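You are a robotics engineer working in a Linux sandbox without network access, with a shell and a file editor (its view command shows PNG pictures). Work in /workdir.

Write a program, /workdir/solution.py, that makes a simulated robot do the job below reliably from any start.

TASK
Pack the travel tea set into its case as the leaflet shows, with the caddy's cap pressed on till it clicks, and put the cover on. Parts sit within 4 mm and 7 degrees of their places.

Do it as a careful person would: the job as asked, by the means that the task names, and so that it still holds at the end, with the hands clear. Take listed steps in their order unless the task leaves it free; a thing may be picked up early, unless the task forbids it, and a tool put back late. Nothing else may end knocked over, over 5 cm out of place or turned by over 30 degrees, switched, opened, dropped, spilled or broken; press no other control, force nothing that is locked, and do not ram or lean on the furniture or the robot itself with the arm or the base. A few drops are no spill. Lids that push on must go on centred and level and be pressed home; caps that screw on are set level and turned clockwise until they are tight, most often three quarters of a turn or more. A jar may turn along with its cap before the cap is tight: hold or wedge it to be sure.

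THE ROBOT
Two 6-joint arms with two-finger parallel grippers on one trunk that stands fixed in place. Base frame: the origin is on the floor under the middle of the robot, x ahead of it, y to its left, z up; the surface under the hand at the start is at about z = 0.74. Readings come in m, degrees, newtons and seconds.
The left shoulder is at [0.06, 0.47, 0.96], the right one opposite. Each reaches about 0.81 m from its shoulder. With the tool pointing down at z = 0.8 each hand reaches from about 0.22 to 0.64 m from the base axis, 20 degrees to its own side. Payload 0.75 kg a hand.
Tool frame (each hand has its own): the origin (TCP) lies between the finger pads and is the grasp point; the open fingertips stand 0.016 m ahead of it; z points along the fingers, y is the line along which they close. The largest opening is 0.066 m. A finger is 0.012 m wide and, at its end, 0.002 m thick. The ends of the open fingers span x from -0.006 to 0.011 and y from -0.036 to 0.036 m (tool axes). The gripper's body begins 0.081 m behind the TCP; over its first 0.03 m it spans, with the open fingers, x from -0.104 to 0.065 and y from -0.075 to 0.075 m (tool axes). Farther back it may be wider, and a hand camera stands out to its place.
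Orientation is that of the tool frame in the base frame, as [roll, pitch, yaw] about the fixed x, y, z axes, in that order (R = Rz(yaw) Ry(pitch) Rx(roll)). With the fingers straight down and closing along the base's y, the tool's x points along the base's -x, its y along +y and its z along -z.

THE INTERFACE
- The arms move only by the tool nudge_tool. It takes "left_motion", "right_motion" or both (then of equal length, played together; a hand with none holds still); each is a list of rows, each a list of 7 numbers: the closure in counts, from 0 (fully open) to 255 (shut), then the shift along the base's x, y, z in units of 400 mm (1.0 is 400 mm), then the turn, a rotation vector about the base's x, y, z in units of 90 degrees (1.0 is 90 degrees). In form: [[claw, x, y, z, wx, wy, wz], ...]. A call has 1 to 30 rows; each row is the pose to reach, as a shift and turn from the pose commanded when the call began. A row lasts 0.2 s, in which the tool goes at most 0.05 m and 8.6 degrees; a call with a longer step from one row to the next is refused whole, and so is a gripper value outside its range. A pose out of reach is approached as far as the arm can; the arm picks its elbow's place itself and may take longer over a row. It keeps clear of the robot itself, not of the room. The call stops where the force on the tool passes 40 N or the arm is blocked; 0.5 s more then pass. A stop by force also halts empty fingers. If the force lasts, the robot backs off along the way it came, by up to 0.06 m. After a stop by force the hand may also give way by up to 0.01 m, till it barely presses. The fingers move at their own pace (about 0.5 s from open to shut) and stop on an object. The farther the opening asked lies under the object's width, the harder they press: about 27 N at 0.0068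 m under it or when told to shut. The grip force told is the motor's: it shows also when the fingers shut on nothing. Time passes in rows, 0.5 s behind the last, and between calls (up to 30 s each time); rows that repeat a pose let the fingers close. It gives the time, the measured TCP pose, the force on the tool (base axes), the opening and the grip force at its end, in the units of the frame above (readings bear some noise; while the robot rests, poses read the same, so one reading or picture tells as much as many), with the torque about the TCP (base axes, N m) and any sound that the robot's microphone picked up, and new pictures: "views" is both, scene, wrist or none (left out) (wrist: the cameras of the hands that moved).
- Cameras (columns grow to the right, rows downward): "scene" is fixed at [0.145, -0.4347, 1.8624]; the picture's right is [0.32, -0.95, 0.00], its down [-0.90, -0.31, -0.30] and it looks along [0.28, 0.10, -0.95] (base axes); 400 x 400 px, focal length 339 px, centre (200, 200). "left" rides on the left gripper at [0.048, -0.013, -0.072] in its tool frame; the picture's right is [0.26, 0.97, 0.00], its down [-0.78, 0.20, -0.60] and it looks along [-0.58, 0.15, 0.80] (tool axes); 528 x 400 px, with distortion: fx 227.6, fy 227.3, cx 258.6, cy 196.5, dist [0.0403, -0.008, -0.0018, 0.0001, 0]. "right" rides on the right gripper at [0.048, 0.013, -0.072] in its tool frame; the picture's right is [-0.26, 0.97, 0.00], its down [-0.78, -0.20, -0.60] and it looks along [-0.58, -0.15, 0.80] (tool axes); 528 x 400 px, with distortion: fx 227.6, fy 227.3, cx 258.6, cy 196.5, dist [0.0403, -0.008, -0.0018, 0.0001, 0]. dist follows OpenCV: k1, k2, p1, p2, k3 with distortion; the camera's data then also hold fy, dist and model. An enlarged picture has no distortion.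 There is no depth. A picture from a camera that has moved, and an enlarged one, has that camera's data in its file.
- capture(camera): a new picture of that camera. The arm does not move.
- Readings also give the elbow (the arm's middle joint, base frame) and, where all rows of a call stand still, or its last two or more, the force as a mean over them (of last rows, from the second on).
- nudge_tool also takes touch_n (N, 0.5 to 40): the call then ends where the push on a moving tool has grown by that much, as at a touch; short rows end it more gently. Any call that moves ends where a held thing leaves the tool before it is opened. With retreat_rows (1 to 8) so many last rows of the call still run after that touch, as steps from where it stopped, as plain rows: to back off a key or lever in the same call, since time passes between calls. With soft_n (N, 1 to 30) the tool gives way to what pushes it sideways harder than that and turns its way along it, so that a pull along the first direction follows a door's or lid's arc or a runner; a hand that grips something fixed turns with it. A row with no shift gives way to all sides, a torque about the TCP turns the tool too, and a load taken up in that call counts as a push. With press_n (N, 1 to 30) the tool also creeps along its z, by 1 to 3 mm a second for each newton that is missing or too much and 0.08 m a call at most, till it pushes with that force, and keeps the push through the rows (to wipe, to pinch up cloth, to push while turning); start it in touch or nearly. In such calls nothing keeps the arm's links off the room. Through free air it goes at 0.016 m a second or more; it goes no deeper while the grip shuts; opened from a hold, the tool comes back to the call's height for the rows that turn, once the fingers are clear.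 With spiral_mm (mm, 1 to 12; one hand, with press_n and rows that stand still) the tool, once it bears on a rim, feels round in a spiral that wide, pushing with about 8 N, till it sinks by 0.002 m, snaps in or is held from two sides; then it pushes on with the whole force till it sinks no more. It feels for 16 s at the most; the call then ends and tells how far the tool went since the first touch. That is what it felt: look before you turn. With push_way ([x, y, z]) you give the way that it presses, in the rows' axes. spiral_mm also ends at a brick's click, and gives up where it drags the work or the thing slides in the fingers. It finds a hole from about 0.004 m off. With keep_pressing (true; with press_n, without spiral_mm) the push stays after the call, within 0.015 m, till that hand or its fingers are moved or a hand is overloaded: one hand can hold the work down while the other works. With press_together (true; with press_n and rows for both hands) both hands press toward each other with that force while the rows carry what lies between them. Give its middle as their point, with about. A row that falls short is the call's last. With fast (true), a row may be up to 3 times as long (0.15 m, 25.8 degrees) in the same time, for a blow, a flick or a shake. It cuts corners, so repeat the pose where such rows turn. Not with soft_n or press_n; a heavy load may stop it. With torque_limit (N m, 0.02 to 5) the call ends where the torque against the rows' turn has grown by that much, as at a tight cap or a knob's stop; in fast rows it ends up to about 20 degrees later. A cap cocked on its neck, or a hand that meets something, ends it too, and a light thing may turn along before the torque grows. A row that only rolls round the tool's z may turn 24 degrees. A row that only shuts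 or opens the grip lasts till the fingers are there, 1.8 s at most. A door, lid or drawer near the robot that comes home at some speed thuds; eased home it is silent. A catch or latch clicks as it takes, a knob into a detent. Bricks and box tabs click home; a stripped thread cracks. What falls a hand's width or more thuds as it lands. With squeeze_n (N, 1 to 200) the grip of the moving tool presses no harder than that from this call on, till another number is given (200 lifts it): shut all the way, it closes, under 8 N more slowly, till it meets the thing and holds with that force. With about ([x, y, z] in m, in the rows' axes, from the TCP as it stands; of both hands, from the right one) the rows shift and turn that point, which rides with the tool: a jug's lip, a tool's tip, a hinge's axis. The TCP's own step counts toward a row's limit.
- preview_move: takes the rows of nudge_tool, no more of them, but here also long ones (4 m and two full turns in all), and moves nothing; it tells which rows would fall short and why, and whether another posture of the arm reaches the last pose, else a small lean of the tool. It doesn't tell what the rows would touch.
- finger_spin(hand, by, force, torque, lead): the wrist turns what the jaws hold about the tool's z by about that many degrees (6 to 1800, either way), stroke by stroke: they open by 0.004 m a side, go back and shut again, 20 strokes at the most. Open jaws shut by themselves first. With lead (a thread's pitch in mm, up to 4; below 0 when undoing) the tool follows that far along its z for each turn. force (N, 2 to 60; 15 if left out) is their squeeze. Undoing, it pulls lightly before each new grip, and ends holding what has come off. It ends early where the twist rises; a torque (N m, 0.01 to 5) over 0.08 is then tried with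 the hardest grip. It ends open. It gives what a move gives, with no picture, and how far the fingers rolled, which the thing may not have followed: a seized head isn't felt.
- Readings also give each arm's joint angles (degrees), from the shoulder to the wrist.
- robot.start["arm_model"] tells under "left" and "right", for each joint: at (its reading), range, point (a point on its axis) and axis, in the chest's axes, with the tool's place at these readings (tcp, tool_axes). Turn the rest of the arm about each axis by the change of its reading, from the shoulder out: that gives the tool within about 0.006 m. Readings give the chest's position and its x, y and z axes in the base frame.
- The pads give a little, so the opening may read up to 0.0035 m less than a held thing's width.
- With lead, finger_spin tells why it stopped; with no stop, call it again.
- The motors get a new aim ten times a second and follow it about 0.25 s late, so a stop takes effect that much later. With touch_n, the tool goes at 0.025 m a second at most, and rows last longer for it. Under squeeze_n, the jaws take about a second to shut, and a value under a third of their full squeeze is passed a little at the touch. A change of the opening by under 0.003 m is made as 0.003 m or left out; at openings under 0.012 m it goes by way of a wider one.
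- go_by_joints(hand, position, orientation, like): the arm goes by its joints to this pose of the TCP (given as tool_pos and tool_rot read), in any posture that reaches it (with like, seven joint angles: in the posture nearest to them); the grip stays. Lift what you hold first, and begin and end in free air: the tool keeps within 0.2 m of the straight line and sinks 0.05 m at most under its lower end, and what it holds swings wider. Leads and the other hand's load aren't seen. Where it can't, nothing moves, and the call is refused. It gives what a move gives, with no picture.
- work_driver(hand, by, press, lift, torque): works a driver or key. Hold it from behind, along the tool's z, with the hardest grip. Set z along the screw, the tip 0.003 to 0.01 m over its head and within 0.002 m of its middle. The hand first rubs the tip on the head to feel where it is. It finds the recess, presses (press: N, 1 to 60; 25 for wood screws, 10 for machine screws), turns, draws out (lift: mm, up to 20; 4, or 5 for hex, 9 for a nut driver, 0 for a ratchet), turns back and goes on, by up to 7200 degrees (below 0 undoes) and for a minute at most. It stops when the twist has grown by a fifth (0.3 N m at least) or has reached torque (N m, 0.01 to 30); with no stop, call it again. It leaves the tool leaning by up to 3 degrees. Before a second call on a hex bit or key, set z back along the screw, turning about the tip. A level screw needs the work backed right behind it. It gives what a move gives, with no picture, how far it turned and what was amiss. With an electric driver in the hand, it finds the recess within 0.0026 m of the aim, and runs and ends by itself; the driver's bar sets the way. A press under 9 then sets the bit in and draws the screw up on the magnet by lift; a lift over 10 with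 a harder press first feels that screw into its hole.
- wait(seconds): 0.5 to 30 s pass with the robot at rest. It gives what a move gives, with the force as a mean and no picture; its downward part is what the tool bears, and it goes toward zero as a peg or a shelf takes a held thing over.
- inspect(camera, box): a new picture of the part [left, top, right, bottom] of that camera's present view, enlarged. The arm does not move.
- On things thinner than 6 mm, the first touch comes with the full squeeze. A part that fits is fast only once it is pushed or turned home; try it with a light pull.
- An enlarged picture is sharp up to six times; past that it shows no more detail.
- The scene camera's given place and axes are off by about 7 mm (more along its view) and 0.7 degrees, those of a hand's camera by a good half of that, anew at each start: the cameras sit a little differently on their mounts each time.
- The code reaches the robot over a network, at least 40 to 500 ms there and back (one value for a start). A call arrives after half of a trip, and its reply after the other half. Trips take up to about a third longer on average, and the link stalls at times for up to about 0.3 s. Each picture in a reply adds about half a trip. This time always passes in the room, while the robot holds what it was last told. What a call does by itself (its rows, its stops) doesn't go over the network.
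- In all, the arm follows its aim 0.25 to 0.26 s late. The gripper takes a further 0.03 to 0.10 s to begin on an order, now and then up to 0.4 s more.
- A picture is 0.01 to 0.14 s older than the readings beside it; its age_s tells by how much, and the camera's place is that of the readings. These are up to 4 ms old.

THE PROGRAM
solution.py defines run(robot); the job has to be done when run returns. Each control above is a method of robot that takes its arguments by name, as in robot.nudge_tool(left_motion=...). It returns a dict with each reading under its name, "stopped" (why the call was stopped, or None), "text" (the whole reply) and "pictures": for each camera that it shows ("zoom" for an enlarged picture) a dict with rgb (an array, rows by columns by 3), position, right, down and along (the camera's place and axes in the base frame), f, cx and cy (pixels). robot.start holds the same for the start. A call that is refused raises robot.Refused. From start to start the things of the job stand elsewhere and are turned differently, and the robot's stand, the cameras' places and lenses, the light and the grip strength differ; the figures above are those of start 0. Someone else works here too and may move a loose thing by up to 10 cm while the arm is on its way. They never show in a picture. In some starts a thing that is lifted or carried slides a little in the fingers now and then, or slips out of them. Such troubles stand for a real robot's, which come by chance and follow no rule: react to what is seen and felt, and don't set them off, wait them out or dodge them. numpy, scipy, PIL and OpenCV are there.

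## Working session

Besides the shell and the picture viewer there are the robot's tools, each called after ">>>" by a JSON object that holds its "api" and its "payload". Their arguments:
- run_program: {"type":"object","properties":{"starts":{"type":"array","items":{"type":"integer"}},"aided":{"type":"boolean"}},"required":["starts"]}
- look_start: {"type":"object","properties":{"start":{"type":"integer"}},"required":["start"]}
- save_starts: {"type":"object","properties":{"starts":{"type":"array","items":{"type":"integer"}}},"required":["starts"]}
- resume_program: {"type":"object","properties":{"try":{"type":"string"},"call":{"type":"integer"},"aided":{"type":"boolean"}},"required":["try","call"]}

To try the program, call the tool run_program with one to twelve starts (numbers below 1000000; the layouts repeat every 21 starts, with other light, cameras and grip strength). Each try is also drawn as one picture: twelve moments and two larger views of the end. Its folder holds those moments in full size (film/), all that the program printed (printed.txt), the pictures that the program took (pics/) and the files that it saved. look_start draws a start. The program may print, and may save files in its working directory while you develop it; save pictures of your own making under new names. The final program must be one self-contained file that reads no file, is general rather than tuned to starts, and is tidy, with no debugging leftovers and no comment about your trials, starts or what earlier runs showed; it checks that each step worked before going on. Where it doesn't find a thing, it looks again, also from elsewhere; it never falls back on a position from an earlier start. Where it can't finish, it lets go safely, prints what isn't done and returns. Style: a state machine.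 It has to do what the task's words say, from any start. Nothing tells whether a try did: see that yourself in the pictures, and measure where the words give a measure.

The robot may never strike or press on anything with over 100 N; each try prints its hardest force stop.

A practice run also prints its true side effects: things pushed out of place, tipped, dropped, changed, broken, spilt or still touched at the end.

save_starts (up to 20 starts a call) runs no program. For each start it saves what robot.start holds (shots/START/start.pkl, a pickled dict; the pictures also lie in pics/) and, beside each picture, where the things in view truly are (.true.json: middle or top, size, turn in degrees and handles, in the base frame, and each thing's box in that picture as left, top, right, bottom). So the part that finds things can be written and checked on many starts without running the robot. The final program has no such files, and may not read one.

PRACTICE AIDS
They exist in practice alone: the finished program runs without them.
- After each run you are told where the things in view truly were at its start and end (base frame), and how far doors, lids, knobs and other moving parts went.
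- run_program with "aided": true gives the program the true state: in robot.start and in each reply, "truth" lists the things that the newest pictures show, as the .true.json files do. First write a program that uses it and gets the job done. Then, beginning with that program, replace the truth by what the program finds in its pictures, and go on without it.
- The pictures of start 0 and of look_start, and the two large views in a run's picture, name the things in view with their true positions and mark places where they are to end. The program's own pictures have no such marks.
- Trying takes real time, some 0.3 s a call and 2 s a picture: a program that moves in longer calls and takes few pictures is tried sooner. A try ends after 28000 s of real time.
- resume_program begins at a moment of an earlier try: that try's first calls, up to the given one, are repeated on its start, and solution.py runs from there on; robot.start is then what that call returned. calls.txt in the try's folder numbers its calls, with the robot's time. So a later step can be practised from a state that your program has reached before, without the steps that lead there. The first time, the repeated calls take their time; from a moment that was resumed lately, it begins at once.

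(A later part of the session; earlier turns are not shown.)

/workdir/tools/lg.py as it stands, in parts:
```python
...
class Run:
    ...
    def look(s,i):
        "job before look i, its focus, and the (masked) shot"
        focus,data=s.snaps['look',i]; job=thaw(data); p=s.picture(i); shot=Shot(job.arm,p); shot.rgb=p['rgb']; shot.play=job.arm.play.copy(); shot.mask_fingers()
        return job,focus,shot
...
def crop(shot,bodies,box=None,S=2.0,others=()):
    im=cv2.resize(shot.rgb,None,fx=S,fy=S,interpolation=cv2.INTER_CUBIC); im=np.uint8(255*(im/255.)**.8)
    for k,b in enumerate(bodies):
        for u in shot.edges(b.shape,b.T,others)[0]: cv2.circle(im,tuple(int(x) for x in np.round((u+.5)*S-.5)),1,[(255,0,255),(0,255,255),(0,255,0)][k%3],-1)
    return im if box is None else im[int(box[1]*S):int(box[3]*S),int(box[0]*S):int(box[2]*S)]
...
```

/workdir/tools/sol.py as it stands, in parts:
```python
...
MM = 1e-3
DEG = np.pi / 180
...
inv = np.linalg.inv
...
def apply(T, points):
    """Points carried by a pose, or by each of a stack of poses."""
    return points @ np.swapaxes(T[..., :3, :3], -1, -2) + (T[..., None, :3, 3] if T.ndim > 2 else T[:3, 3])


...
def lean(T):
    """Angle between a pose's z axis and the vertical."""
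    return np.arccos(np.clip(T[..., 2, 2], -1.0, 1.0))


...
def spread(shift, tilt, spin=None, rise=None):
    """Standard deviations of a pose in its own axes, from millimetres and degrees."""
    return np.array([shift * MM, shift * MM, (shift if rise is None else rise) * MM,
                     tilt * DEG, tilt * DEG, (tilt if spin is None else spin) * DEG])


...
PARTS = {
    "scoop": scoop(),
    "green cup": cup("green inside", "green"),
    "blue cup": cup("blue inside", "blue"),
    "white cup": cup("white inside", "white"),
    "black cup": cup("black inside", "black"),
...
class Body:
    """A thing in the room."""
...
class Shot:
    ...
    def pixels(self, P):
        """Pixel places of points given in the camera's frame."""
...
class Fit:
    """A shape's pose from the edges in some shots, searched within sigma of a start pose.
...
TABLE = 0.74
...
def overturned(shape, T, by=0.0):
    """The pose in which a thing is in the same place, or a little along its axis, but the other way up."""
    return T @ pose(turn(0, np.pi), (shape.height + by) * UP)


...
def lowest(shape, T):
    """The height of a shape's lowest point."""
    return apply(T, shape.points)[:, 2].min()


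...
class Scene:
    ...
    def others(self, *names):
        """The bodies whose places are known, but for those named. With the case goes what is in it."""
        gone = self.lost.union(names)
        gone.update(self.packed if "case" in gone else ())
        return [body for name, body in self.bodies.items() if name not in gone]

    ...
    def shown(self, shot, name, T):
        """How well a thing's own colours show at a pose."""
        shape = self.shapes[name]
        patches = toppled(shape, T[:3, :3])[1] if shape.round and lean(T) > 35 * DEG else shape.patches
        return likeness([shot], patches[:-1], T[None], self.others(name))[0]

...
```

>>> {"api": "run_program", "payload": {"starts": [23,25,26,27,29,30,31,34,35,37,38,41], "aided": true}}

```text
start 23: the program ran to its end; ended at 534 s after 304 calls; force stops 0; side effects: none; picture: runs/042_start23/film.png
truly, at the start (base frame, m): fitted tea case middle [0.48, -0.354, 0.753], turned -86.0 degrees; clay brewing pot middle [0.58, -0.03, 0.771], turned -90.0 degrees; sharing pitcher middle [0.652, -0.014, 0.77], turned -96.0 degrees; sealed travel caddy middle [0.58, -0.122, 0.779], turned -90.0 degrees; tasting cup middle [0.292, -0.198, 0.757], turned -115.0 degrees; tasting cup middle [0.404, 0.052, 0.765], turned 140.0 degrees; tasting cup middle [0.34, -0.122, 0.765], turned -90.0 degrees; tasting cup middle [0.42, -0.03, 0.765], turned -90.0 degrees; steel infuser middle [0.585, 0.069, 0.766], turned -144.0 degrees; clay pot lid middle [0.5, 0.062, 0.761], turned -90.0 degrees; bamboo tea scoop middle [0.34, 0.02, 0.755], turned -90.0 degrees; bamboo case cover middle [0.451, -0.704, 0.8], turned -54.0 degrees; travel caddy cap middle [0.5, -0.03, 0.756],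 turned -90.0 degrees; checked towel middle [0.394, 0.3, 0.762], its own corners [[0.302, 0.399, 0.771], [0.302, 0.193, 0.774], [0.489, 0.206, 0.746], [0.5, 0.417, 0.746]], 36% lying open; bamboo washing basket middle [0.5, 0.3, 0.777], turned -90.0 degrees; red t-shirt middle [0.599, 0.307, 0.783], its own corners (two of the hem, then the upper outer ends) [[0.518, 0.319, 0.747], [0.607, 0.334, 0.746], [0.618, 0.207, 0.746], [0.545, 0.383, 0.747]], the middle of its top edge [0.687, 0.247, 0.747], 16% lying open
truly, at the end (base frame, m): fitted tea case middle [0.48, -0.354, 0.753], turned -86.0 degrees; clay brewing pot middle [0.521, -0.263, 0.773], turned -84.0 degrees; sharing pitcher middle [0.529, -0.356, 0.78], turned -19.0 degrees; sealed travel caddy middle [0.58, -0.122, 0.779], turned -90.0 degrees; tasting cup middle [0.292, -0.198, 0.757], turned -115.0 degrees; tasting cup middle [0.404, 0.052, 0.765], turned 140.0 degrees; tasting cup middle [0.34, -0.122, 0.765], turned -90.0 degrees; tasting cup middle [0.42, -0.03, 0.765], turned -90.0 degrees; steel infuser middle [0.522, -0.264, 0.788], turned 141.0 degrees; clay pot lid middle [0.521, -0.264, 0.813], turned -94.0 degrees; bamboo tea scoop middle [0.34, 0.02, 0.755], turned -90.0 degrees; bamboo case cover middle [0.451, -0.704, 0.8], turned -54.0 degrees; travel caddy cap middle [0.5, -0.03, 0.756], turned -90.0 degrees
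302 finish lid w=26.0 f=[-1.1 -1.  -5.6]
END calls=305 t=534 cpu=59 wall=758 left: ['scoop', 'green cup', 'blue cup', 'white cup', 'black cup', 'caddy', 'cap', 'cover'] {'blocked': 2, ('search', 'pot'): 2, 'lid': 4, ('search', 'lid'): 2}

start 25: the program ran to its end; ended at 550 s after 297 calls; force stops 0; side effects: none; picture: runs/042_start25/film.png
truly, at the start (base frame, m): fitted tea case middle [0.508, -0.169, 0.753], turned -88.0 degrees; clay brewing pot middle [0.595, 0.181, 0.771], turned 164.0 degrees; sharing pitcher middle [0.58, 0.262, 0.778], turned -90.0 degrees; sealed travel caddy middle [0.676, 0.256, 0.771], turned -121.0 degrees; tasting cup middle [0.413, 0.091, 0.765], turned 30.0 degrees; tasting cup middle [0.42, 0.262, 0.765], turned -90.0 degrees; tasting cup middle [0.304, 0.042, 0.765], turned -174.0 degrees; tasting cup middle [0.42, 0.17, 0.765], turned -90.0 degrees; steel infuser middle [0.583, 0.083, 0.766], turned -166.0 degrees; clay pot lid middle [0.5, 0.262, 0.761], turned -90.0 degrees; bamboo tea scoop middle [0.347, 0.194, 0.755], turned -97.0 degrees; bamboo case cover middle [0.451, -0.509, 0.8], turned 42.0 degrees; travel caddy cap middle [0.5, 0.17, 0.756], turned -90.0 degrees; tea ware board middle [0.46, 0.17, 0.744], turned -90.0 degrees; checked towel middle [0.394, 0.5, 0.762], its own corners [[0.302, 0.599, 0.771], [0.302, 0.393, 0.774], [0.489, 0.406, 0.746], [0.5, 0.617, 0.746]], 36% lying open; bamboo washing basket middle [0.5, 0.5, 0.777], turned -90.0 degrees
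truly, at the end (base frame, m): fitted tea case middle [0.508, -0.169, 0.753], turned -88.0 degrees; clay brewing pot middle [0.55, -0.08, 0.773], turned 149.0 degrees; sharing pitcher middle [0.555, -0.173, 0.78], turned 165.0 degrees; sealed travel caddy middle [0.676, 0.256, 0.771], turned -121.0 degrees; tasting cup middle [0.413, 0.091, 0.765], turned 30.0 degrees; tasting cup middle [0.42, 0.262, 0.765], turned -90.0 degrees; tasting cup middle [0.304, 0.042, 0.765], turned -174.0 degrees; tasting cup middle [0.42, 0.17, 0.765], turned -90.0 degrees; steel infuser middle [0.551, -0.079, 0.788], turned 103.0 degrees; clay pot lid middle [0.55, -0.08, 0.813], turned -112.0 degrees; bamboo tea scoop middle [0.347, 0.194, 0.755], turned -97.0 degrees; bamboo case cover middle [0.451, -0.509, 0.8], turned 42.0 degrees; travel caddy cap middle [0.5, 0.17, 0.756], turned -90.0 degrees; bamboo washing basket middle [0.5, 0.5, 0.777], turned -90.0 degrees; red t-shirt middle [0.599, 0.507, 0.783], its own corners (two of the hem, then the upper outer ends) [[0.518, 0.519, 0.747], [0.607, 0.534, 0.746], [0.618, 0.407, 0.746], [0.545, 0.583, 0.747]], the middle of its top edge [0.687, 0.447, 0.747], 16% lying open
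295 finish lid w=26.0 f=[12.8  9.7 -3.1]
END calls=298 t=550 cpu=59 wall=760 left: ['scoop', 'green cup', 'blue cup', 'white cup', 'black cup', 'caddy', 'cap', 'cover'] {'blocked': 2, ('search', 'pot'): 2, 'lid': 3, ('search', 'lid'): 2}

start 26: the program ran to its end; ended at 477 s after 218 calls; force stops 0; side effects: none; picture: runs/042_start26/film.png
truly, at the start (base frame, m): fitted tea case middle [0.465, -0.171, 0.753], turned 0.0 degrees; clay brewing pot middle [0.669, 0.265, 0.763], turned -90.0 degrees; sharing pitcher middle [0.666, 0.175, 0.77], turned -61.0 degrees; sealed travel caddy middle [0.58, 0.078, 0.779], turned -90.0 degrees; tasting cup middle [0.42, 0.078, 0.765], turned -90.0 degrees; tasting cup middle [0.42, 0.262, 0.765], turned -90.0 degrees; tasting cup middle [0.275, 0.101, 0.76], turned 110.0 degrees; tasting cup middle [0.463, 0.167, 0.765], turned 8.0 degrees; steel infuser middle [0.5, 0.078, 0.766], turned -90.0 degrees; clay pot lid middle [0.5, 0.262, 0.761], turned -90.0 degrees; bamboo tea scoop middle [0.36, 0.175, 0.755], turned 146.0 degrees; bamboo case cover middle [0.437, -0.543, 0.8], turned -52.0 degrees; travel caddy cap middle [0.569, 0.141, 0.756], turned -93.0 degrees; tea ware board middle [0.46, 0.17, 0.744], turned -90.0 degrees; checked towel middle [0.394, 0.5, 0.762], its own corners [[0.302, 0.599, 0.771], [0.302, 0.393, 0.774], [0.489, 0.406, 0.746], [0.5, 0.617, 0.746]], 36% lying open; bamboo washing basket middle [0.5, 0.5, 0.777], turned -90.0 degrees
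truly, at the end (base frame, m): fitted tea case middle [0.465, -0.171, 0.753], turned 0.0 degrees; clay brewing pot middle [0.377, -0.123, 0.773], turned -147.0 degrees; sharing pitcher middle [0.471, -0.126, 0.78], turned -108.0 degrees; sealed travel caddy middle [0.58, 0.078, 0.779], turned -90.0 degrees; tasting cup middle [0.42, 0.078, 0.765], turned -90.0 degrees; tasting cup middle [0.42, 0.262, 0.765], turned -90.0 degrees; tasting cup middle [0.275, 0.101, 0.76], turned 110.0 degrees; tasting cup middle [0.463, 0.167, 0.765], turned 8.0 degrees; steel infuser middle [0.377, -0.124, 0.788], turned -91.0 degrees; clay pot lid middle [0.378, -0.124, 0.813], turned -139.0 degrees; bamboo tea scoop middle [0.36, 0.175, 0.755], turned 146.0 degrees; bamboo case cover middle [0.437, -0.543, 0.8], turned -52.0 degrees; travel caddy cap middle [0.569, 0.141, 0.756], turned -93.0 degrees; checked towel middle [0.394, 0.5, 0.762], its own corners [[0.302, 0.599, 0.771], [0.302, 0.393, 0.774], [0.489, 0.406, 0.746], [0.5, 0.617, 0.746]], 36% lying open; bamboo washing basket middle [0.5, 0.5, 0.777], turned -90.0 degrees
216 finish lid w=26.1 f=[-0.2  1.7 -5.1]
END calls=219 t=476 cpu=60 wall=639 left: ['scoop', 'green cup', 'blue cup', 'white cup', 'black cup', 'caddy', 'cap', 'cover'] {'blocked': 2, ('search', 'pot'): 2, ('search', 'lid'): 2}

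start 27: the program ran to its end; ended at 523 s after 264 calls; force stops 0; side effects: none; picture: runs/042_start27/film.png
truly, at the start (base frame, m): fitted tea case middle [0.505, -0.137, 0.753], turned -93.0 degrees; clay brewing pot middle [0.674, 0.12, 0.763], turned -159.0 degrees; sharing pitcher middle [0.61, 0.303, 0.778], turned -147.0 degrees; sealed travel caddy middle [0.673, 0.218, 0.771], turned -109.0 degrees; tasting cup middle [0.442, 0.071, 0.765], turned 151.0 degrees; tasting cup middle [0.42, 0.262, 0.765], turned -90.0 degrees; tasting cup middle [0.349, 0.126, 0.765], turned -79.0 degrees; tasting cup middle [0.42, 0.17, 0.765], turned -90.0 degrees; steel infuser middle [0.536, 0.069, 0.766], turned -122.0 degrees; clay pot lid middle [0.5, 0.262, 0.761], turned -90.0 degrees; bamboo tea scoop middle [0.309, 0.243, 0.755], turned 54.0 degrees; bamboo case cover middle [0.443, -0.488, 0.8], turned -16.0 degrees; travel caddy cap middle [0.488, 0.183, 0.756], turned -67.0 degrees; tea ware board middle [0.46, 0.17, 0.744], turned -90.0 degrees; checked towel middle [0.394, 0.5, 0.762], its own corners [[0.302, 0.599, 0.771], [0.302, 0.393, 0.774], [0.489, 0.406, 0.746], [0.5, 0.617, 0.746]], 36% lying open; travel tea set leaflet middle [0.742, -0.154, 0.873], turned -89.0 degrees
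truly, at the end (base frame, m): fitted tea case middle [0.505, -0.137, 0.753], turned -93.0 degrees; clay brewing pot middle [0.557, -0.052, 0.773], turned 159.0 degrees; sharing pitcher middle [0.552, -0.143, 0.78], turned -163.0 degrees; sealed travel caddy middle [0.673, 0.218, 0.771], turned -109.0 degrees; tasting cup middle [0.442, 0.071, 0.765], turned 151.0 degrees; tasting cup middle [0.42, 0.262, 0.765], turned -90.0 degrees; tasting cup middle [0.349, 0.126, 0.765], turned -79.0 degrees; tasting cup middle [0.42, 0.17, 0.765], turned -90.0 degrees; steel infuser middle [0.556, -0.051, 0.788], turned -155.0 degrees; clay pot lid middle [0.555, -0.05, 0.813], turned -109.0 degrees; bamboo tea scoop middle [0.309, 0.243, 0.755], turned 54.0 degrees; bamboo case cover middle [0.443, -0.488, 0.8], turned -16.0 degrees; travel caddy cap middle [0.488, 0.183, 0.756], turned -67.0 degrees; checked towel middle [0.394, 0.5, 0.762], its own corners [[0.302, 0.599, 0.771], [0.302, 0.393, 0.774], [0.489, 0.406, 0.746], [0.5, 0.617, 0.746]], 36% lying open; bamboo washing basket middle [0.5, 0.5, 0.777], turned -90.0 degrees
262 finish lid w=26.2 f=[17.5 14.8  0.2]
END calls=265 t=523 cpu=61 wall=665 left: ['scoop', 'green cup', 'blue cup', 'white cup', 'black cup', 'caddy', 'cap', 'cover'] {'blocked': 2, ('search', 'pot'): 2, 'lid': 3, ('search', 'lid'): 2}

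start 29: the program ran to its end; ended at 636 s after 337 calls; force stops 0; side effects: none; picture: runs/042_start29/film.png
truly, at the start (base frame, m): fitted tea case middle [0.504, -0.164, 0.753], turned -90.0 degrees; clay brewing pot middle [0.58, 0.17, 0.771], turned -90.0 degrees; sharing pitcher middle [0.676, 0.252, 0.77], turned 112.0 degrees; sealed travel caddy middle [0.664, 0.147, 0.771], turned -158.0 degrees; tasting cup middle [0.472, 0.076, 0.765], turned -153.0 degrees; tasting cup middle [0.42, 0.262, 0.765], turned -90.0 degrees; tasting cup middle [0.316, 0.102, 0.765], turned -65.0 degrees; tasting cup middle [0.4, 0.193, 0.765], turned -91.0 degrees; steel infuser middle [0.55, 0.078, 0.766], turned -20.0 degrees; clay pot lid middle [0.533, 0.266, 0.761], turned -39.0 degrees; bamboo tea scoop middle [0.34, 0.22, 0.755], turned -90.0 degrees; bamboo case cover middle [0.537, -0.52, 0.8], turned -160.0 degrees; travel caddy cap middle [0.464, 0.157, 0.756], turned 94.0 degrees; tea ware board middle [0.46, 0.17, 0.744], turned -90.0 degrees; travel tea set leaflet middle [0.734, -0.148, 0.873], turned -90.0 degrees; checked towel middle [0.394, 0.5, 0.762], its own corners [[0.302, 0.599, 0.771], [0.302, 0.393, 0.774], [0.489, 0.406, 0.746], [0.5, 0.617, 0.746]], 36% lying open
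truly, at the end (base frame, m): fitted tea case middle [0.504, -0.164, 0.753], turned -90.0 degrees; clay brewing pot middle [0.55, -0.076, 0.773], turned -57.0 degrees; sharing pitcher middle [0.55, -0.169, 0.78], turned 110.0 degrees; sealed travel caddy middle [0.664, 0.147, 0.771], turned -158.0 degrees; tasting cup middle [0.472, 0.076, 0.765], turned -153.0 degrees; tasting cup middle [0.42, 0.262, 0.765], turned -90.0 degrees; tasting cup middle [0.316, 0.102, 0.765], turned -66.0 degrees; tasting cup middle [0.4, 0.193, 0.765], turned -92.0 degrees; steel infuser middle [0.549, -0.076, 0.788], turned -1.0 degrees; clay pot lid middle [0.549, -0.077, 0.813], turned -10.0 degrees; bamboo tea scoop middle [0.34, 0.22, 0.755], turned -90.0 degrees; bamboo case cover middle [0.537, -0.52, 0.8], turned -160.0 degrees; travel caddy cap middle [0.464, 0.157, 0.756], turned 94.0 degrees; checked towel middle [0.394, 0.5, 0.762], its own corners [[0.302, 0.599, 0.771], [0.302, 0.393, 0.774], [0.489, 0.406, 0.746], [0.5, 0.617, 0.746]], 36% lying open; bamboo washing basket middle [0.5, 0.5, 0.777], turned -90.0 degrees
335 finish lid w=26.2 f=[19.7 14.4  0.5]
END calls=338 t=636 cpu=64 wall=772 left: ['scoop', 'green cup', 'blue cup', 'white cup', 'black cup', 'caddy', 'cap', 'cover'] {'pot': 5, 'blocked': 4, ('search', 'pot'): 6, ('search', 'lid'): 2}

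start 30: the program ran to its end; ended at 607 s after 308 calls; force stops 0; side effects: none; picture: runs/042_start30/film.png
truly, at the start (base frame, m): fitted tea case middle [0.474, -0.21, 0.753], turned 76.0 degrees; clay brewing pot middle [0.58, 0.17, 0.771], turned -90.0 degrees; sharing pitcher middle [0.678, 0.205, 0.77], turned -24.0 degrees; sealed travel caddy middle [0.601, 0.093, 0.779], turned -128.0 degrees; tasting cup middle [0.42, 0.078, 0.765], turned -90.0 degrees; tasting cup middle [0.392, 0.244, 0.765], turned -59.0 degrees; tasting cup middle [0.348, 0.117, 0.765], turned -92.0 degrees; tasting cup middle [0.573, 0.261, 0.765], turned 8.0 degrees; steel infuser middle [0.499, 0.1, 0.766], turned -15.0 degrees; clay pot lid middle [0.5, 0.262, 0.761], turned -90.0 degrees; bamboo tea scoop middle [0.31, 0.233, 0.755], turned 111.0 degrees; bamboo case cover middle [0.482, -0.553, 0.8], turned 17.0 degrees; travel caddy cap middle [0.5, 0.17, 0.756], turned -90.0 degrees; tea ware board middle [0.46, 0.17, 0.744], turned -90.0 degrees; checked towel middle [0.394, 0.5, 0.762], its own corners [[0.302, 0.599, 0.771], [0.302, 0.393, 0.774], [0.489, 0.406, 0.746], [0.5, 0.617, 0.746]], 36% lying open; bamboo washing basket middle [0.5, 0.5, 0.777], turned -90.0 degrees
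truly, at the end (base frame, m): fitted tea case middle [0.474, -0.21, 0.753], turned 76.0 degrees; clay brewing pot middle [0.407, -0.283, 0.773], turned -127.0 degrees; sharing pitcher middle [0.429, -0.194, 0.78], turned -49.0 degrees; sealed travel caddy middle [0.601, 0.093, 0.779], turned -128.0 degrees; tasting cup middle [0.42, 0.078, 0.765], turned -90.0 degrees; tasting cup middle [0.348, 0.117, 0.765], turned -92.0 degrees; tasting cup middle [0.573, 0.261, 0.765], turned 8.0 degrees; steel infuser middle [0.407, -0.283, 0.788], turned -141.0 degrees; clay pot lid middle [0.408, -0.283, 0.813], turned 152.0 degrees; bamboo tea scoop middle [0.31, 0.233, 0.755], turned 111.0 degrees; bamboo case cover middle [0.482, -0.553, 0.8], turned 17.0 degrees; travel caddy cap middle [0.5, 0.17, 0.756], turned -90.0 degrees; checked towel middle [0.394, 0.5, 0.762], its own corners [[0.302, 0.599, 0.771], [0.302, 0.393, 0.774], [0.489, 0.406, 0.746], [0.5, 0.617, 0.746]], 36% lying open; bamboo washing basket middle [0.5, 0.5, 0.777], turned -90.0 degrees
306 finish lid w=26.2 f=[-1.8  0.2 -5.8]
END calls=309 t=607 cpu=62 wall=749 left: ['scoop', 'green cup', 'blue cup', 'white cup', 'black cup', 'caddy', 'cap', 'cover'] {'pot': 3, 'blocked': 2, ('search', 'pot'): 2, 'lid': 3, ('search', 'lid'): 2}

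start 31: the program ran to its end; ended at 980 s after 487 calls; force stops 0; side effects: none; picture: runs/042_start31/film.png
truly, at the start (base frame, m): fitted tea case middle [0.514, -0.263, 0.753], turned -84.0 degrees; clay brewing pot middle [0.576, 0.065, 0.771], turned -90.0 degrees; sharing pitcher middle [0.637, 0.148, 0.774], turned -148.0 degrees; sealed travel caddy middle [0.523, -0.017, 0.779], turned -176.0 degrees; tasting cup middle [0.416, 0.012, 0.765], turned 163.0 degrees; tasting cup middle [0.417, 0.159, 0.765], turned -90.0 degrees; tasting cup middle [0.315, -0.072, 0.765], turned -145.0 degrees; tasting cup middle [0.39, 0.088, 0.765], turned -83.0 degrees; steel infuser middle [0.664, 0.067, 0.758], turned -171.0 degrees; clay pot lid middle [0.497, 0.158, 0.761], turned -90.0 degrees; bamboo tea scoop middle [0.336, 0.117, 0.755], turned -90.0 degrees; bamboo case cover middle [0.481, -0.651, 0.8], turned 170.0 degrees; travel caddy cap middle [0.496, 0.066, 0.756], turned -90.0 degrees; tea ware board middle [0.456, 0.066, 0.744], turned -90.0 degrees
truly, at the end (base frame, m): fitted tea case middle [0.514, -0.263, 0.753], turned -84.0 degrees; clay brewing pot middle [0.552, -0.169, 0.773], turned -151.0 degrees; sharing pitcher middle [0.562, -0.263, 0.78], turned 103.0 degrees; sealed travel caddy middle [0.523, -0.017, 0.779], turned -176.0 degrees; tasting cup middle [0.416, 0.012, 0.765], turned 163.0 degrees; tasting cup middle [0.417, 0.159, 0.765], turned -90.0 degrees; tasting cup middle [0.315, -0.072, 0.765], turned -145.0 degrees; tasting cup middle [0.39, 0.088, 0.765], turned -83.0 degrees; steel infuser middle [0.552, -0.168, 0.788], turned 124.0 degrees; clay pot lid middle [0.339, 0.066, 0.762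], turned -78.0 degrees; bamboo tea scoop middle [0.336, 0.128, 0.755], turned -91.0 degrees; bamboo case cover middle [0.481, -0.651, 0.8], turned 170.0 degrees; travel caddy cap middle [0.496, 0.066, 0.756], turned -90.0 degrees; checked towel middle [0.394, 0.4, 0.762], its own corners [[0.302, 0.499, 0.771], [0.302, 0.293, 0.774], [0.489, 0.306, 0.746], [0.5, 0.517, 0.746]], 36% lying open
484 finish lid w=34.0 f=[ 4.7 13.  -2.6]
END calls=488 t=980 cpu=85 wall=992 left: ['scoop', 'green cup', 'blue cup', 'white cup', 'black cup', 'caddy', 'cap', 'lid', 'cover'] {'pot': 4, 'blocked': 2, ('search', 'pot'): 2, 'lid': 14, ('search', 'lid'): 2}

start 34: the program ran to its end; ended at 675 s after 363 calls; force stops 0; side effects: none; picture: runs/042_start34/film.png
truly, at the start (base frame, m): fitted tea case middle [0.407, -0.239, 0.753], turned -178.0 degrees; clay brewing pot middle [0.673, 0.257, 0.763], turned 155.0 degrees; sharing pitcher middle [0.596, 0.166, 0.778], turned -80.0 degrees; sealed travel caddy middle [0.539, 0.098, 0.779], turned 0.0 degrees; tasting cup middle [0.283, 0.181, 0.761], turned 93.0 degrees; tasting cup middle [0.405, 0.224, 0.765], turned 121.0 degrees; tasting cup middle [0.453, 0.068, 0.765], turned -125.0 degrees; tasting cup middle [0.397, 0.148, 0.765], turned 26.0 degrees; steel infuser middle [0.671, 0.124, 0.758], turned -94.0 degrees; clay pot lid middle [0.5, 0.262, 0.761], turned -90.0 degrees; bamboo tea scoop middle [0.34, 0.22, 0.755], turned -90.0 degrees; bamboo case cover middle [0.454, -0.545, 0.8], turned 140.0 degrees; travel caddy cap middle [0.498, 0.191, 0.756], turned 1.0 degrees; tea ware board middle [0.46, 0.17, 0.744], turned -90.0 degrees; checked towel middle [0.394, 0.5, 0.762],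 its own corners [[0.302, 0.599, 0.771], [0.302, 0.393, 0.774], [0.489, 0.406, 0.746], [0.5, 0.617, 0.746]], 36% lying open; bamboo washing basket middle [0.5, 0.5, 0.777], turned -90.0 degrees
truly, at the end (base frame, m): fitted tea case middle [0.407, -0.239, 0.753], turned -178.0 degrees; clay brewing pot middle [0.496, -0.282, 0.773], turned 117.0 degrees; sharing pitcher middle [0.403, -0.285, 0.78], turned -89.0 degrees; sealed travel caddy middle [0.539, 0.098, 0.779], turned 0.0 degrees; tasting cup middle [0.405, 0.224, 0.765], turned 121.0 degrees; tasting cup middle [0.453, 0.068, 0.765], turned -125.0 degrees; tasting cup middle [0.397, 0.148, 0.765], turned 26.0 degrees; clay pot lid middle [0.496, -0.282, 0.813], turned 96.0 degrees; bamboo case cover middle [0.454, -0.545, 0.8], turned 140.0 degrees; travel caddy cap middle [0.498, 0.191, 0.756], turned 1.0 degrees; checked towel middle [0.394, 0.5, 0.762], its own corners [[0.302, 0.599, 0.771], [0.302, 0.393, 0.774], [0.489, 0.406, 0.746], [0.5, 0.617, 0.746]], 36% lying open; bamboo washing basket middle [0.5, 0.5, 0.777], turned -90.0 degrees
361 finish lid w=25.7 f=[ 0.3  0.3 -5.6]
END calls=364 t=675 cpu=61 wall=800 left: ['scoop', 'green cup', 'blue cup', 'white cup', 'black cup', 'caddy', 'cap', 'cover'] {'pot': 3, 'blocked': 3, ('search', 'pot'): 2, 'infuser': 4, ('search', 'infuser'): 2, 'lid': 3, ('search', 'lid'): 2}

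start 35: the program ran to its end; ended at 508 s after 279 calls; force stops 0; side effects: none; picture: runs/042_start35/film.png
truly, at the start (base frame, m): fitted tea case middle [0.462, -0.147, 0.753], turned -167.0 degrees; clay brewing pot middle [0.625, 0.172, 0.769], turned 120.0 degrees; sharing pitcher middle [0.597, 0.264, 0.778], turned -53.0 degrees; sealed travel caddy middle [0.579, 0.069, 0.779], turned -87.0 degrees; tasting cup middle [0.419, 0.062, 0.765], turned -87.0 degrees; tasting cup middle [0.411, 0.245, 0.765], turned -87.0 degrees; tasting cup middle [0.274, 0.046, 0.76], turned -88.0 degrees; tasting cup middle [0.425, 0.169, 0.765], turned -5.0 degrees; steel infuser middle [0.499, 0.065, 0.766], turned -87.0 degrees; clay pot lid middle [0.491, 0.249, 0.761], turned -87.0 degrees; bamboo tea scoop middle [0.333, 0.2, 0.755], turned -87.0 degrees; bamboo case cover middle [0.523, -0.518, 0.8], turned -162.0 degrees; travel caddy cap middle [0.495, 0.157, 0.756], turned -87.0 degrees; tea ware board middle [0.455, 0.155, 0.744], turned -87.0 degrees; checked towel middle [0.394, 0.5, 0.762], its own corners [[0.302, 0.599, 0.771], [0.302, 0.393, 0.774], [0.489, 0.406, 0.746], [0.5, 0.617, 0.746]], 36% lying open; bamboo washing basket middle [0.5, 0.5, 0.777], turned -90.0 degrees
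truly, at the end (base frame, m): fitted tea case middle [0.462, -0.147, 0.753], turned -167.0 degrees; clay brewing pot middle [0.559, -0.171, 0.773], turned 43.0 degrees; sharing pitcher middle [0.468, -0.193, 0.78], turned -116.0 degrees; sealed travel caddy middle [0.579, 0.069, 0.779], turned -87.0 degrees; tasting cup middle [0.419, 0.062, 0.765], turned -87.0 degrees; tasting cup middle [0.411, 0.245, 0.765], turned -87.0 degrees; tasting cup middle [0.274, 0.046, 0.76], turned -88.0 degrees; tasting cup middle [0.425, 0.169, 0.765], turned -5.0 degrees; steel infuser middle [0.558, -0.172, 0.788], turned -101.0 degrees; clay pot lid middle [0.557, -0.172, 0.813], turned -90.0 degrees; bamboo tea scoop middle [0.333, 0.2, 0.755], turned -87.0 degrees; bamboo case cover middle [0.523, -0.518, 0.8], turned -162.0 degrees; checked towel middle [0.394, 0.5, 0.762], its own corners [[0.302, 0.599, 0.771], [0.302, 0.393, 0.774], [0.489, 0.406, 0.746], [0.5, 0.617, 0.746]], 36% lying open; bamboo washing basket middle [0.5, 0.5, 0.777], turned -90.0 degrees
277 finish lid w=26.1 f=[ 0.6 -0.7 -6.1]
END calls=280 t=508 cpu=75 wall=704 left: ['scoop', 'green cup', 'blue cup', 'white cup', 'black cup', 'caddy', 'cap', 'cover'] {'pot': 3, 'blocked': 2, ('search', 'pot'): 2, 'lid': 3, ('search', 'lid'): 2}

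start 37: the program ran to its end; ended at 454 s after 244 calls; force stops 0; side effects: none; picture: runs/042_start37/film.png
truly, at the start (base frame, m): fitted tea case middle [0.479, -0.276, 0.753], turned -99.0 degrees; clay brewing pot middle [0.659, 0.071, 0.763], turned -121.0 degrees; sharing pitcher middle [0.609, 0.176, 0.778], turned 135.0 degrees; sealed travel caddy middle [0.58, -0.022, 0.779], turned -90.0 degrees; tasting cup middle [0.409, -0.05, 0.765], turned -49.0 degrees; tasting cup middle [0.42, 0.162, 0.765], turned -90.0 degrees; tasting cup middle [0.322, -0.066, 0.765], turned -151.0 degrees; tasting cup middle [0.393, 0.089, 0.765], turned -130.0 degrees; steel infuser middle [0.5, -0.022, 0.766], turned -90.0 degrees; clay pot lid middle [0.5, 0.162, 0.761], turned -90.0 degrees; bamboo tea scoop middle [0.282, 0.071, 0.749], turned 83.0 degrees; bamboo case cover middle [0.514, -0.625, 0.8], turned -165.0 degrees; travel caddy cap middle [0.5, 0.07, 0.756], turned -90.0 degrees; tea ware board middle [0.46, 0.07, 0.744], turned -90.0 degrees; checked towel middle [0.394, 0.4, 0.762], its own corners [[0.302, 0.499, 0.771], [0.302, 0.293, 0.774], [0.489, 0.306, 0.746], [0.5, 0.517, 0.746]], 36% lying open; bamboo washing basket middle [0.5, 0.4, 0.777], turned -90.0 degrees
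truly, at the end (base frame, m): fitted tea case middle [0.479, -0.276, 0.753], turned -99.0 degrees; clay brewing pot middle [0.54, -0.196, 0.773], turned -106.0 degrees; sharing pitcher middle [0.525, -0.288, 0.78], turned 85.0 degrees; sealed travel caddy middle [0.58, -0.022, 0.779], turned -90.0 degrees; tasting cup middle [0.409, -0.05, 0.765], turned -49.0 degrees; tasting cup middle [0.42, 0.162, 0.765], turned -90.0 degrees; tasting cup middle [0.322, -0.066, 0.765], turned -151.0 degrees; tasting cup middle [0.393, 0.09, 0.765], turned -129.0 degrees; steel infuser middle [0.54, -0.195, 0.788], turned -100.0 degrees; clay pot lid middle [0.54, -0.196, 0.813], turned -126.0 degrees; bamboo tea scoop middle [0.282, 0.071, 0.749], turned 83.0 degrees; bamboo case cover middle [0.514, -0.625, 0.8], turned -165.0 degrees; travel caddy cap middle [0.5, 0.07, 0.756], turned -90.0 degrees; checked towel middle [0.394, 0.4, 0.762], its own corners [[0.302, 0.499, 0.771], [0.302, 0.293, 0.774], [0.489, 0.306, 0.746], [0.5, 0.517, 0.746]], 36% lying open
242 finish lid w=26.2 f=[13.2  6.3 -2.7]
END calls=245 t=454 cpu=58 wall=667 left: ['scoop', 'green cup', 'blue cup', 'white cup', 'black cup', 'caddy', 'cap', 'cover'] {'pitcher': 3, 'blocked': 2, ('search', 'pot'): 2, ('search', 'lid'): 2}

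start 38: the program ran to its end; ended at 745 s after 408 calls; force stops 0; side effects: none; picture: runs/042_start38/film.png
truly, at the start (base frame, m): fitted tea case middle [0.518, -0.242, 0.753], turned -97.0 degrees; clay brewing pot middle [0.551, 0.294, 0.771], turned -180.0 degrees; sharing pitcher middle [0.641, 0.295, 0.774], turned 148.0 degrees; sealed travel caddy middle [0.678, 0.164, 0.771], turned -124.0 degrees; tasting cup middle [0.327, 0.131, 0.765], turned 159.0 degrees; tasting cup middle [0.393, 0.247, 0.765], turned -98.0 degrees; tasting cup middle [0.349, 0.009, 0.757], turned 10.0 degrees; tasting cup middle [0.569, 0.163, 0.765], turned 46.0 degrees; steel infuser middle [0.5, 0.078, 0.766], turned -90.0 degrees; clay pot lid middle [0.476, 0.251, 0.761], turned -171.0 degrees; bamboo tea scoop middle [0.317, 0.236, 0.755], turned -78.0 degrees; bamboo case cover middle [0.491, -0.534, 0.8], turned -7.0 degrees; travel caddy cap middle [0.447, 0.158, 0.756], turned 171.0 degrees; tea ware board middle [0.46, 0.17, 0.744], turned -90.0 degrees; travel tea set leaflet middle [0.804, -0.15, 0.873], turned -83.0 degrees
truly, at the end (base frame, m): fitted tea case middle [0.518, -0.242, 0.753], turned -97.0 degrees; clay brewing pot middle [0.575, -0.161, 0.773], turned 177.0 degrees; sharing pitcher middle [0.565, -0.252, 0.78], turned 14.0 degrees; sealed travel caddy middle [0.678, 0.164, 0.771], turned -124.0 degrees; tasting cup middle [0.327, 0.131, 0.765], turned 159.0 degrees; tasting cup middle [0.393, 0.247, 0.765], turned -98.0 degrees; tasting cup middle [0.343, 0.001, 0.757], turned 32.0 degrees; tasting cup middle [0.569, 0.163, 0.765], turned 45.0 degrees; steel infuser middle [0.575, -0.161, 0.788], turned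 -123.0 degrees; clay pot lid middle [0.39, -0.005, 0.754], turned -45.0 degrees; bamboo tea scoop middle [0.317, 0.236, 0.755], turned -78.0 degrees; bamboo case cover middle [0.491, -0.534, 0.8], turned -7.0 degrees; travel caddy cap middle [0.447, 0.158, 0.756], turned 170.0 degrees; checked towel middle [0.394, 0.5, 0.762], its own corners [[0.302, 0.599, 0.771], [0.302, 0.393, 0.774], [0.489, 0.406, 0.746], [0.5, 0.617, 0.746]], 36% lying open; bamboo washing basket middle [0.5, 0.5, 0.777], turned -90.0 degrees; red t-shirt middle [0.599, 0.507, 0.783], its own corners (two of the hem, then the upper outer ends) [[0.518, 0.519, 0.747], [0.607, 0.534, 0.746], [0.618, 0.407, 0.746], [0.545, 0.583, 0.747]], the middle of its top edge [0.687, 0.447, 0.747], 16% lying open
405 finish lid w=34.0 f=[ 8.  -8.7 -5.4]
END calls=409 t=745 cpu=98 wall=852 left: ['scoop', 'green cup', 'blue cup', 'white cup', 'black cup', 'caddy', 'cap', 'lid', 'cover'] {'blocked': 2, ('search', 'pot'): 2, 'pitcher': 3, 'lid': 14, ('search', 'lid'): 2}

start 41: the program ran to its end; ended at 587 s after 301 calls; force stops 0; side effects: none; picture: runs/042_start41/film.png
truly, at the start (base frame, m): fitted tea case middle [0.499, -0.145, 0.753], turned -91.0 degrees; clay brewing pot middle [0.576, 0.074, 0.771], turned -100.0 degrees; sharing pitcher middle [0.591, 0.279, 0.778], turned -20.0 degrees; sealed travel caddy middle [0.677, 0.197, 0.771], turned -111.0 degrees; tasting cup middle [0.42, 0.078, 0.765], turned -90.0 degrees; tasting cup middle [0.42, 0.262, 0.765], turned -90.0 degrees; tasting cup middle [0.298, 0.015, 0.761], turned -68.0 degrees; tasting cup middle [0.42, 0.17, 0.765], turned -90.0 degrees; steel infuser middle [0.579, 0.191, 0.766], turned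 -144.0 degrees; clay pot lid middle [0.5, 0.262, 0.761], turned -90.0 degrees; bamboo tea scoop middle [0.317, 0.202, 0.755], turned 38.0 degrees; bamboo case cover middle [0.483, -0.548, 0.8], turned -139.0 degrees; travel caddy cap middle [0.5, 0.17, 0.756], turned -90.0 degrees; tea ware board middle [0.46, 0.17, 0.744], turned -90.0 degrees; checked towel middle [0.394, 0.5, 0.762], its own corners [[0.302, 0.599, 0.771], [0.302, 0.393, 0.774], [0.489, 0.406, 0.746], [0.5, 0.617, 0.746]], 36% lying open; bamboo washing basket middle [0.5, 0.5, 0.777], turned -90.0 degrees
truly, at the end (base frame, m): fitted tea case middle [0.499, -0.145, 0.753], turned -91.0 degrees; clay brewing pot middle [0.548, -0.056, 0.773], turned -116.0 degrees; sharing pitcher middle [0.547, -0.15, 0.78], turned -91.0 degrees; sealed travel caddy middle [0.677, 0.197, 0.771], turned -111.0 degrees; tasting cup middle [0.42, 0.078, 0.765], turned -90.0 degrees; tasting cup middle [0.42, 0.262, 0.765], turned -90.0 degrees; tasting cup middle [0.298, 0.015, 0.761], turned -68.0 degrees; tasting cup middle [0.42, 0.17, 0.765], turned -90.0 degrees; steel infuser middle [0.548, -0.057, 0.788], turned 163.0 degrees; clay pot lid middle [0.548, -0.056, 0.813], turned -118.0 degrees; bamboo tea scoop middle [0.317, 0.202, 0.755], turned 38.0 degrees; bamboo case cover middle [0.483, -0.548, 0.8], turned -139.0 degrees; travel caddy cap middle [0.5, 0.17, 0.756], turned -90.0 degrees; checked towel middle [0.394, 0.5, 0.762], its own corners [[0.302, 0.599, 0.771], [0.302, 0.393, 0.774], [0.489, 0.406, 0.746], [0.5, 0.617, 0.746]], 36% lying open; bamboo washing basket middle [0.5, 0.5, 0.777], turned -90.0 degrees
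299 finish lid w=26.1 f=[16.1 14.5 -1.7]
END calls=302 t=587 cpu=63 wall=793 left: ['scoop', 'green cup', 'blue cup', 'white cup', 'black cup', 'caddy', 'cap', 'cover'] {'blocked': 2, ('search', 'pot'): 2, 'lid': 3, ('search', 'lid'): 2}
```

```bash
cd /workdir; grep -H 'DROP.*lid' runs/042_*/trace.txt | sed 's/runs.042_//; s/.trace.txt://' | cut -c1-120; for s in 31 38; do echo "--- $s"; awk '/DROP.*lid/{f=1} f' runs/042_start$s/trace.txt | grep -v -E 'TEXT|miss|preview|\| case|\| infuser' | sed 's/ t=.*//; s/ f=.*//' | cut -c1-130 | head -42; done
```

```text
start23   DROP 212 lid lift let go at [0.513, 0.055, 0.86] tilt 60 -> [([0.492, 0.067, 0.761], 0)]
start25   DROP 229 lid lift let go at [0.497, 0.266, 0.852] tilt 44 -> [([0.515, 0.265, 0.761], 0)]
start26   DROP 180 lid lift let go at [0.502, 0.265, 0.852] tilt 37 -> [([0.491, 0.282, 0.761], 0)]
start27   DROP 197 lid lift let go at [0.496, 0.264, 0.852] tilt 48 -> [([0.506, 0.262, 0.761], 0)]
start29   DROP 294 lid goal let go at [0.325, -0.016, 0.852] tilt 36 -> [([0.371, -0.006, 0.753], 0)]
start30   DROP 245 lid lift let go at [0.499, 0.263, 0.851] tilt 46 -> [([0.495, 0.259, 0.761], 0)]
start31   DROP 253 lid way let go at [0.369, 0.035, 0.851] tilt 55 -> [([0.333, 0.049, 0.762], 179)]
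start34   DROP 298 lid lift let go at [0.497, 0.264, 0.851] tilt 42 -> [([0.499, 0.265, 0.761], 0)]
start35   DROP 214 lid lift let go at [0.494, 0.244, 0.851] tilt 46 -> [([0.494, 0.247, 0.761], 0)]
start37   DROP 198 lid way let go at [0.412, 0.075, 0.851] tilt 52 -> [([0.442, 0.058, 0.761], 0)]
start38   DROP 211 lid way let go at [0.371, 0.004, 0.852] tilt 37 -> [([0.41, 0.003, 0.754], 140)]
start41   DROP 234 lid lift let go at [0.5, 0.266, 0.854] tilt 50 -> [([0.497, 0.26, 0.761], 0)]
--- 31
   DROP 253 lid way let go at [0.369, 0.035, 0.851] tilt 55 -> [([0.333, 0.049, 0.762], 179)]
   BLOCKED 253 ('injected',) ['<module>', 'run', 'run_', 'step', 'carry']
Held up: injected
253 recover lid w=66.0
The lid has slipped out of the fingers.
254 search lid w=0.0
   look 259: 5 seen LOST {'lid'}  
   look 261: 5 seen LOST {'lid'}  
   look 263: 8 seen LOST {'lid'}  
== lid right cost 0.2 tilt 13/9 seat
   look 270: 8 seen | lid 0.89 [-1.2  3.1 12.5] tilt 1/179 
   look 272: 6 seen | lid 0.63 [-1.2  3.5 12.2] tilt 1/179 
277 withdraw lid w=34.0
   look 279: 8 seen | lid 0.93 [-1.   3.5 12.4] tilt 1/179 
== lid right cost 0.2 tilt 8/9 seat
   look 287: 7 seen | lid 0.96 [-1.4  4.4 12.4] tilt 1/179 
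   look 289: 6 seen | lid 0.70 [-1.5  4.5 12.1] tilt 1/179 
294 withdraw lid w=34.0
   look 296: 7 seen | lid 0.95 [-1.5  4.4 12.1] tilt 1/179 
== lid right cost 0.2 tilt 9/9 seat
   look 304: 6 seen | lid 0.96 [-0.1  3.3 12.1] tilt 1/179 
   look 306: 5 seen | lid 0.67 [-0.1  2.8 12. ] tilt 1/179 
310 withdraw lid w=34.0
   look 312: 6 seen | lid 0.95 [-0.4  3.1 12. ] tilt 1/178 
== lid right cost 0.7 tilt 8/9 seat
   look 320: 8 seen | lid 0.92 [-1.5  4.8 12. ] tilt 1/178 
   look 322: 8 seen | lid 0.72 [-1.6  4.9 11.9] tilt 1/178 
326 withdraw lid w=34.0
   look 328: 8 seen | lid 0.89 [-1.7  4.6 12. ] tilt 1/177 
== lid right cost 1.1 tilt 9/9 seat
   look 336: 6 seen | lid 0.95 [-1.6  4.  12.1] tilt 1/177 
   look 338: 5 seen | lid 0.67 [-1.6  4.1 12.1] tilt 1/177 
344 withdraw lid w=34.0
   look 346: 7 seen | lid 0.95 [-1.5  4.1 12.1] tilt 1/177 
== lid right cost 1.2 tilt 10/9 seat
   look 355: 5 seen | lid 0.93 [-0.   4.  12.2] tilt 1/177 
   look 357: 4 seen | lid 0.65 [ 0.5  3.5 12.2] tilt 1/177 
361 withdraw lid w=34.0
   look 363: 5 seen | lid 0.93 [ 0.8  4.2 12.3] tilt 1/177 
== lid right cost 1.5 tilt 10/9 seat
   look 372: 6 seen | lid 0.93 [-0.   3.7 12.3] tilt 1/177 
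   look 374: 5 seen | lid 0.67 [-0.3  3.5 12.3] tilt 1/177 
--- 38
   DROP 211 lid way let go at [0.371, 0.004, 0.852] tilt 37 -> [([0.41, 0.003, 0.754], 140)]
   BLOCKED 211 ('injected',) ['<module>', 'run', 'run_', 'step', 'carry']
Held up: injected
211 recover lid w=66.0
The lid has slipped out of the fingers.
212 search lid w=0.0
   look 217: 5 seen LOST {'lid'}  
   look 219: 3 seen LOST {'lid'}  
   look 221: 2 seen LOST {'lid'}  
== lid right cost 1.4 tilt 7/33 seat
   look 228: 4 seen | lid 0.80 [-0.4  5.4 14.1] tilt 33/140 
   look 230: 5 seen | lid 0.65 [-3.6  4.4 18.2] tilt 34/140 
236 withdraw lid w=34.0
   look 238: 5 seen | lid 0.79 [-1.2  5.1 16.8] tilt 34/139 
== lid right cost 3.7 tilt 7/40 seat
   look 246: 4 seen | lid 0.84 [ 1.   4.9 15.9] tilt 34/139 
   look 248: 5 seen | lid 0.66 [-0.1  4.3 16.3] tilt 34/139 
252 withdraw lid w=34.0
   look 254: 4 seen | lid 0.83 [ 1.   4.8 15.2] tilt 34/139 
== lid right cost 4.2 tilt 15/40 seat
   look 262: 4 seen | lid 0.79 [-1.1  5.4 14.8] tilt 34/139 
   look 264: 3 seen | lid 0.66 [-1.4  5.5 14.3] tilt 34/139 
268 withdraw lid w=34.0
   look 270: 4 seen | lid 0.78 [-1.1  5.5 14.1] tilt 34/139 
== lid left cost 4.9 tilt 8/26 [0.325, -0.105, 0.74]
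   look 277: 4 seen | lid 0.89 [ 1.3  7.3 12.3] tilt 34/139 
   look 279: 4 seen | lid 0.65 [ 1.8  7.6 11.8] tilt 34/139 
289 withdraw lid w=34.0
   look 291: 3 seen | lid UNSEEN [15.8  7.6 11.8] tilt 34/140 
== lid right cost 0.2 tilt 9/9 seat
   look 302: 5 seen | lid 0.66 [ 7.4  3.  -0.3] tilt 0/140 
   look 304: 1 seen | lid UNSEEN [ 7.4  3.  -0.3] tilt 0/140 
== lid right cost 2.0 tilt 4/33 seat
   look 313: 6 seen | lid 0.65 [-2.2  4.9 11.8] tilt 36/140 
   look 315: 6 seen | lid 0.62 [-2.3  4.8 11.3] tilt 35/140 
319 withdraw lid w=34.0
   look 321: 5 seen | lid UNSEEN [ 5.6 12.8 11.3] tilt 35/139 
== lid left cost 7.0 tilt 28/9 [0.37, 0.075, 0.748]
   look 327: 4 seen | lid 0.99 [-2.8  6.  10. ] tilt 35/139 
   look 329: 3 seen | lid 0.72 [-2.4  6.5  9.2] tilt 39/139 
333 withdraw lid w=34.0
   look 335: 4 seen | lid 0.74 [-2.9  6.4  9.3] tilt 39/139 
```

```bash
cd /workdir/tools; cat > y8.py <<'EOF'
from lg import *
lid=PARTS['lid']; ims=[]
for d,looks in (('042_start31',(270,272,279)),('042_start38',(228,230,277))):
    R=Run(d)
    for i in looks:
        j,f,s=R.look(i); S=j.scene; T=S.bodies['lid'].T; o=S.others('lid')
        a=Fit([s],lid,T,spread(4,4),o); b=Fit([s],lid,overturned(lid,a.T,-10.5*MM),spread(4,4),o)
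        print(d,i,'%.2f %.2f'%(a.support,b.support),a.count,b.count,'low %.1f %.1f'%((lowest(lid,a.T)-TABLE)/MM,(lowest(lid,b.T)-TABLE)/MM),'lean %.0f'%(lean(b.T)/DEG),'shown %.2f %.2f'%(S.shown(s,'lid',a.T),S.shown(s,'lid',b.T)))
        c=s.pixels(apply(inv(s.camera),apply(T,lid.middle)[None]))[0].astype(int); c=np.clip(c,[80,80],[528-80,400-80])
        ims.append(crop(s,[Body('i',lid,b.T)],(c[0]-80,c[1]-80,c[0]+80,c[1]+80),3,o))
n=3
cv2.imwrite('../out/m1.png',np.vstack([np.hstack(ims[i:i+n]) for i in range(0,len(ims),n)])[...,::-1])
EOF
python y8.py
```

```text
042_start31 270 0.89 0.88 60 63 low 20.2 10.9 lean 175 shown 0.81 0.34
042_start31 272 0.64 0.86 77 59 low 20.0 10.3 lean 176 shown 0.76 0.34
042_start31 279 0.94 0.91 60 62 low 20.6 11.3 lean 177 shown 0.82 0.34
042_start38 228 0.79 0.83 57 51 low 5.0 1.1 lean 141 shown 0.43 0.34
042_start38 230 0.67 0.78 76 47 low 1.0 0.8 lean 142 shown 0.49 0.34
042_start38 277 0.70 0.91 80 62 low 0.9 2.7 lean 138 shown 0.77 0.34
```

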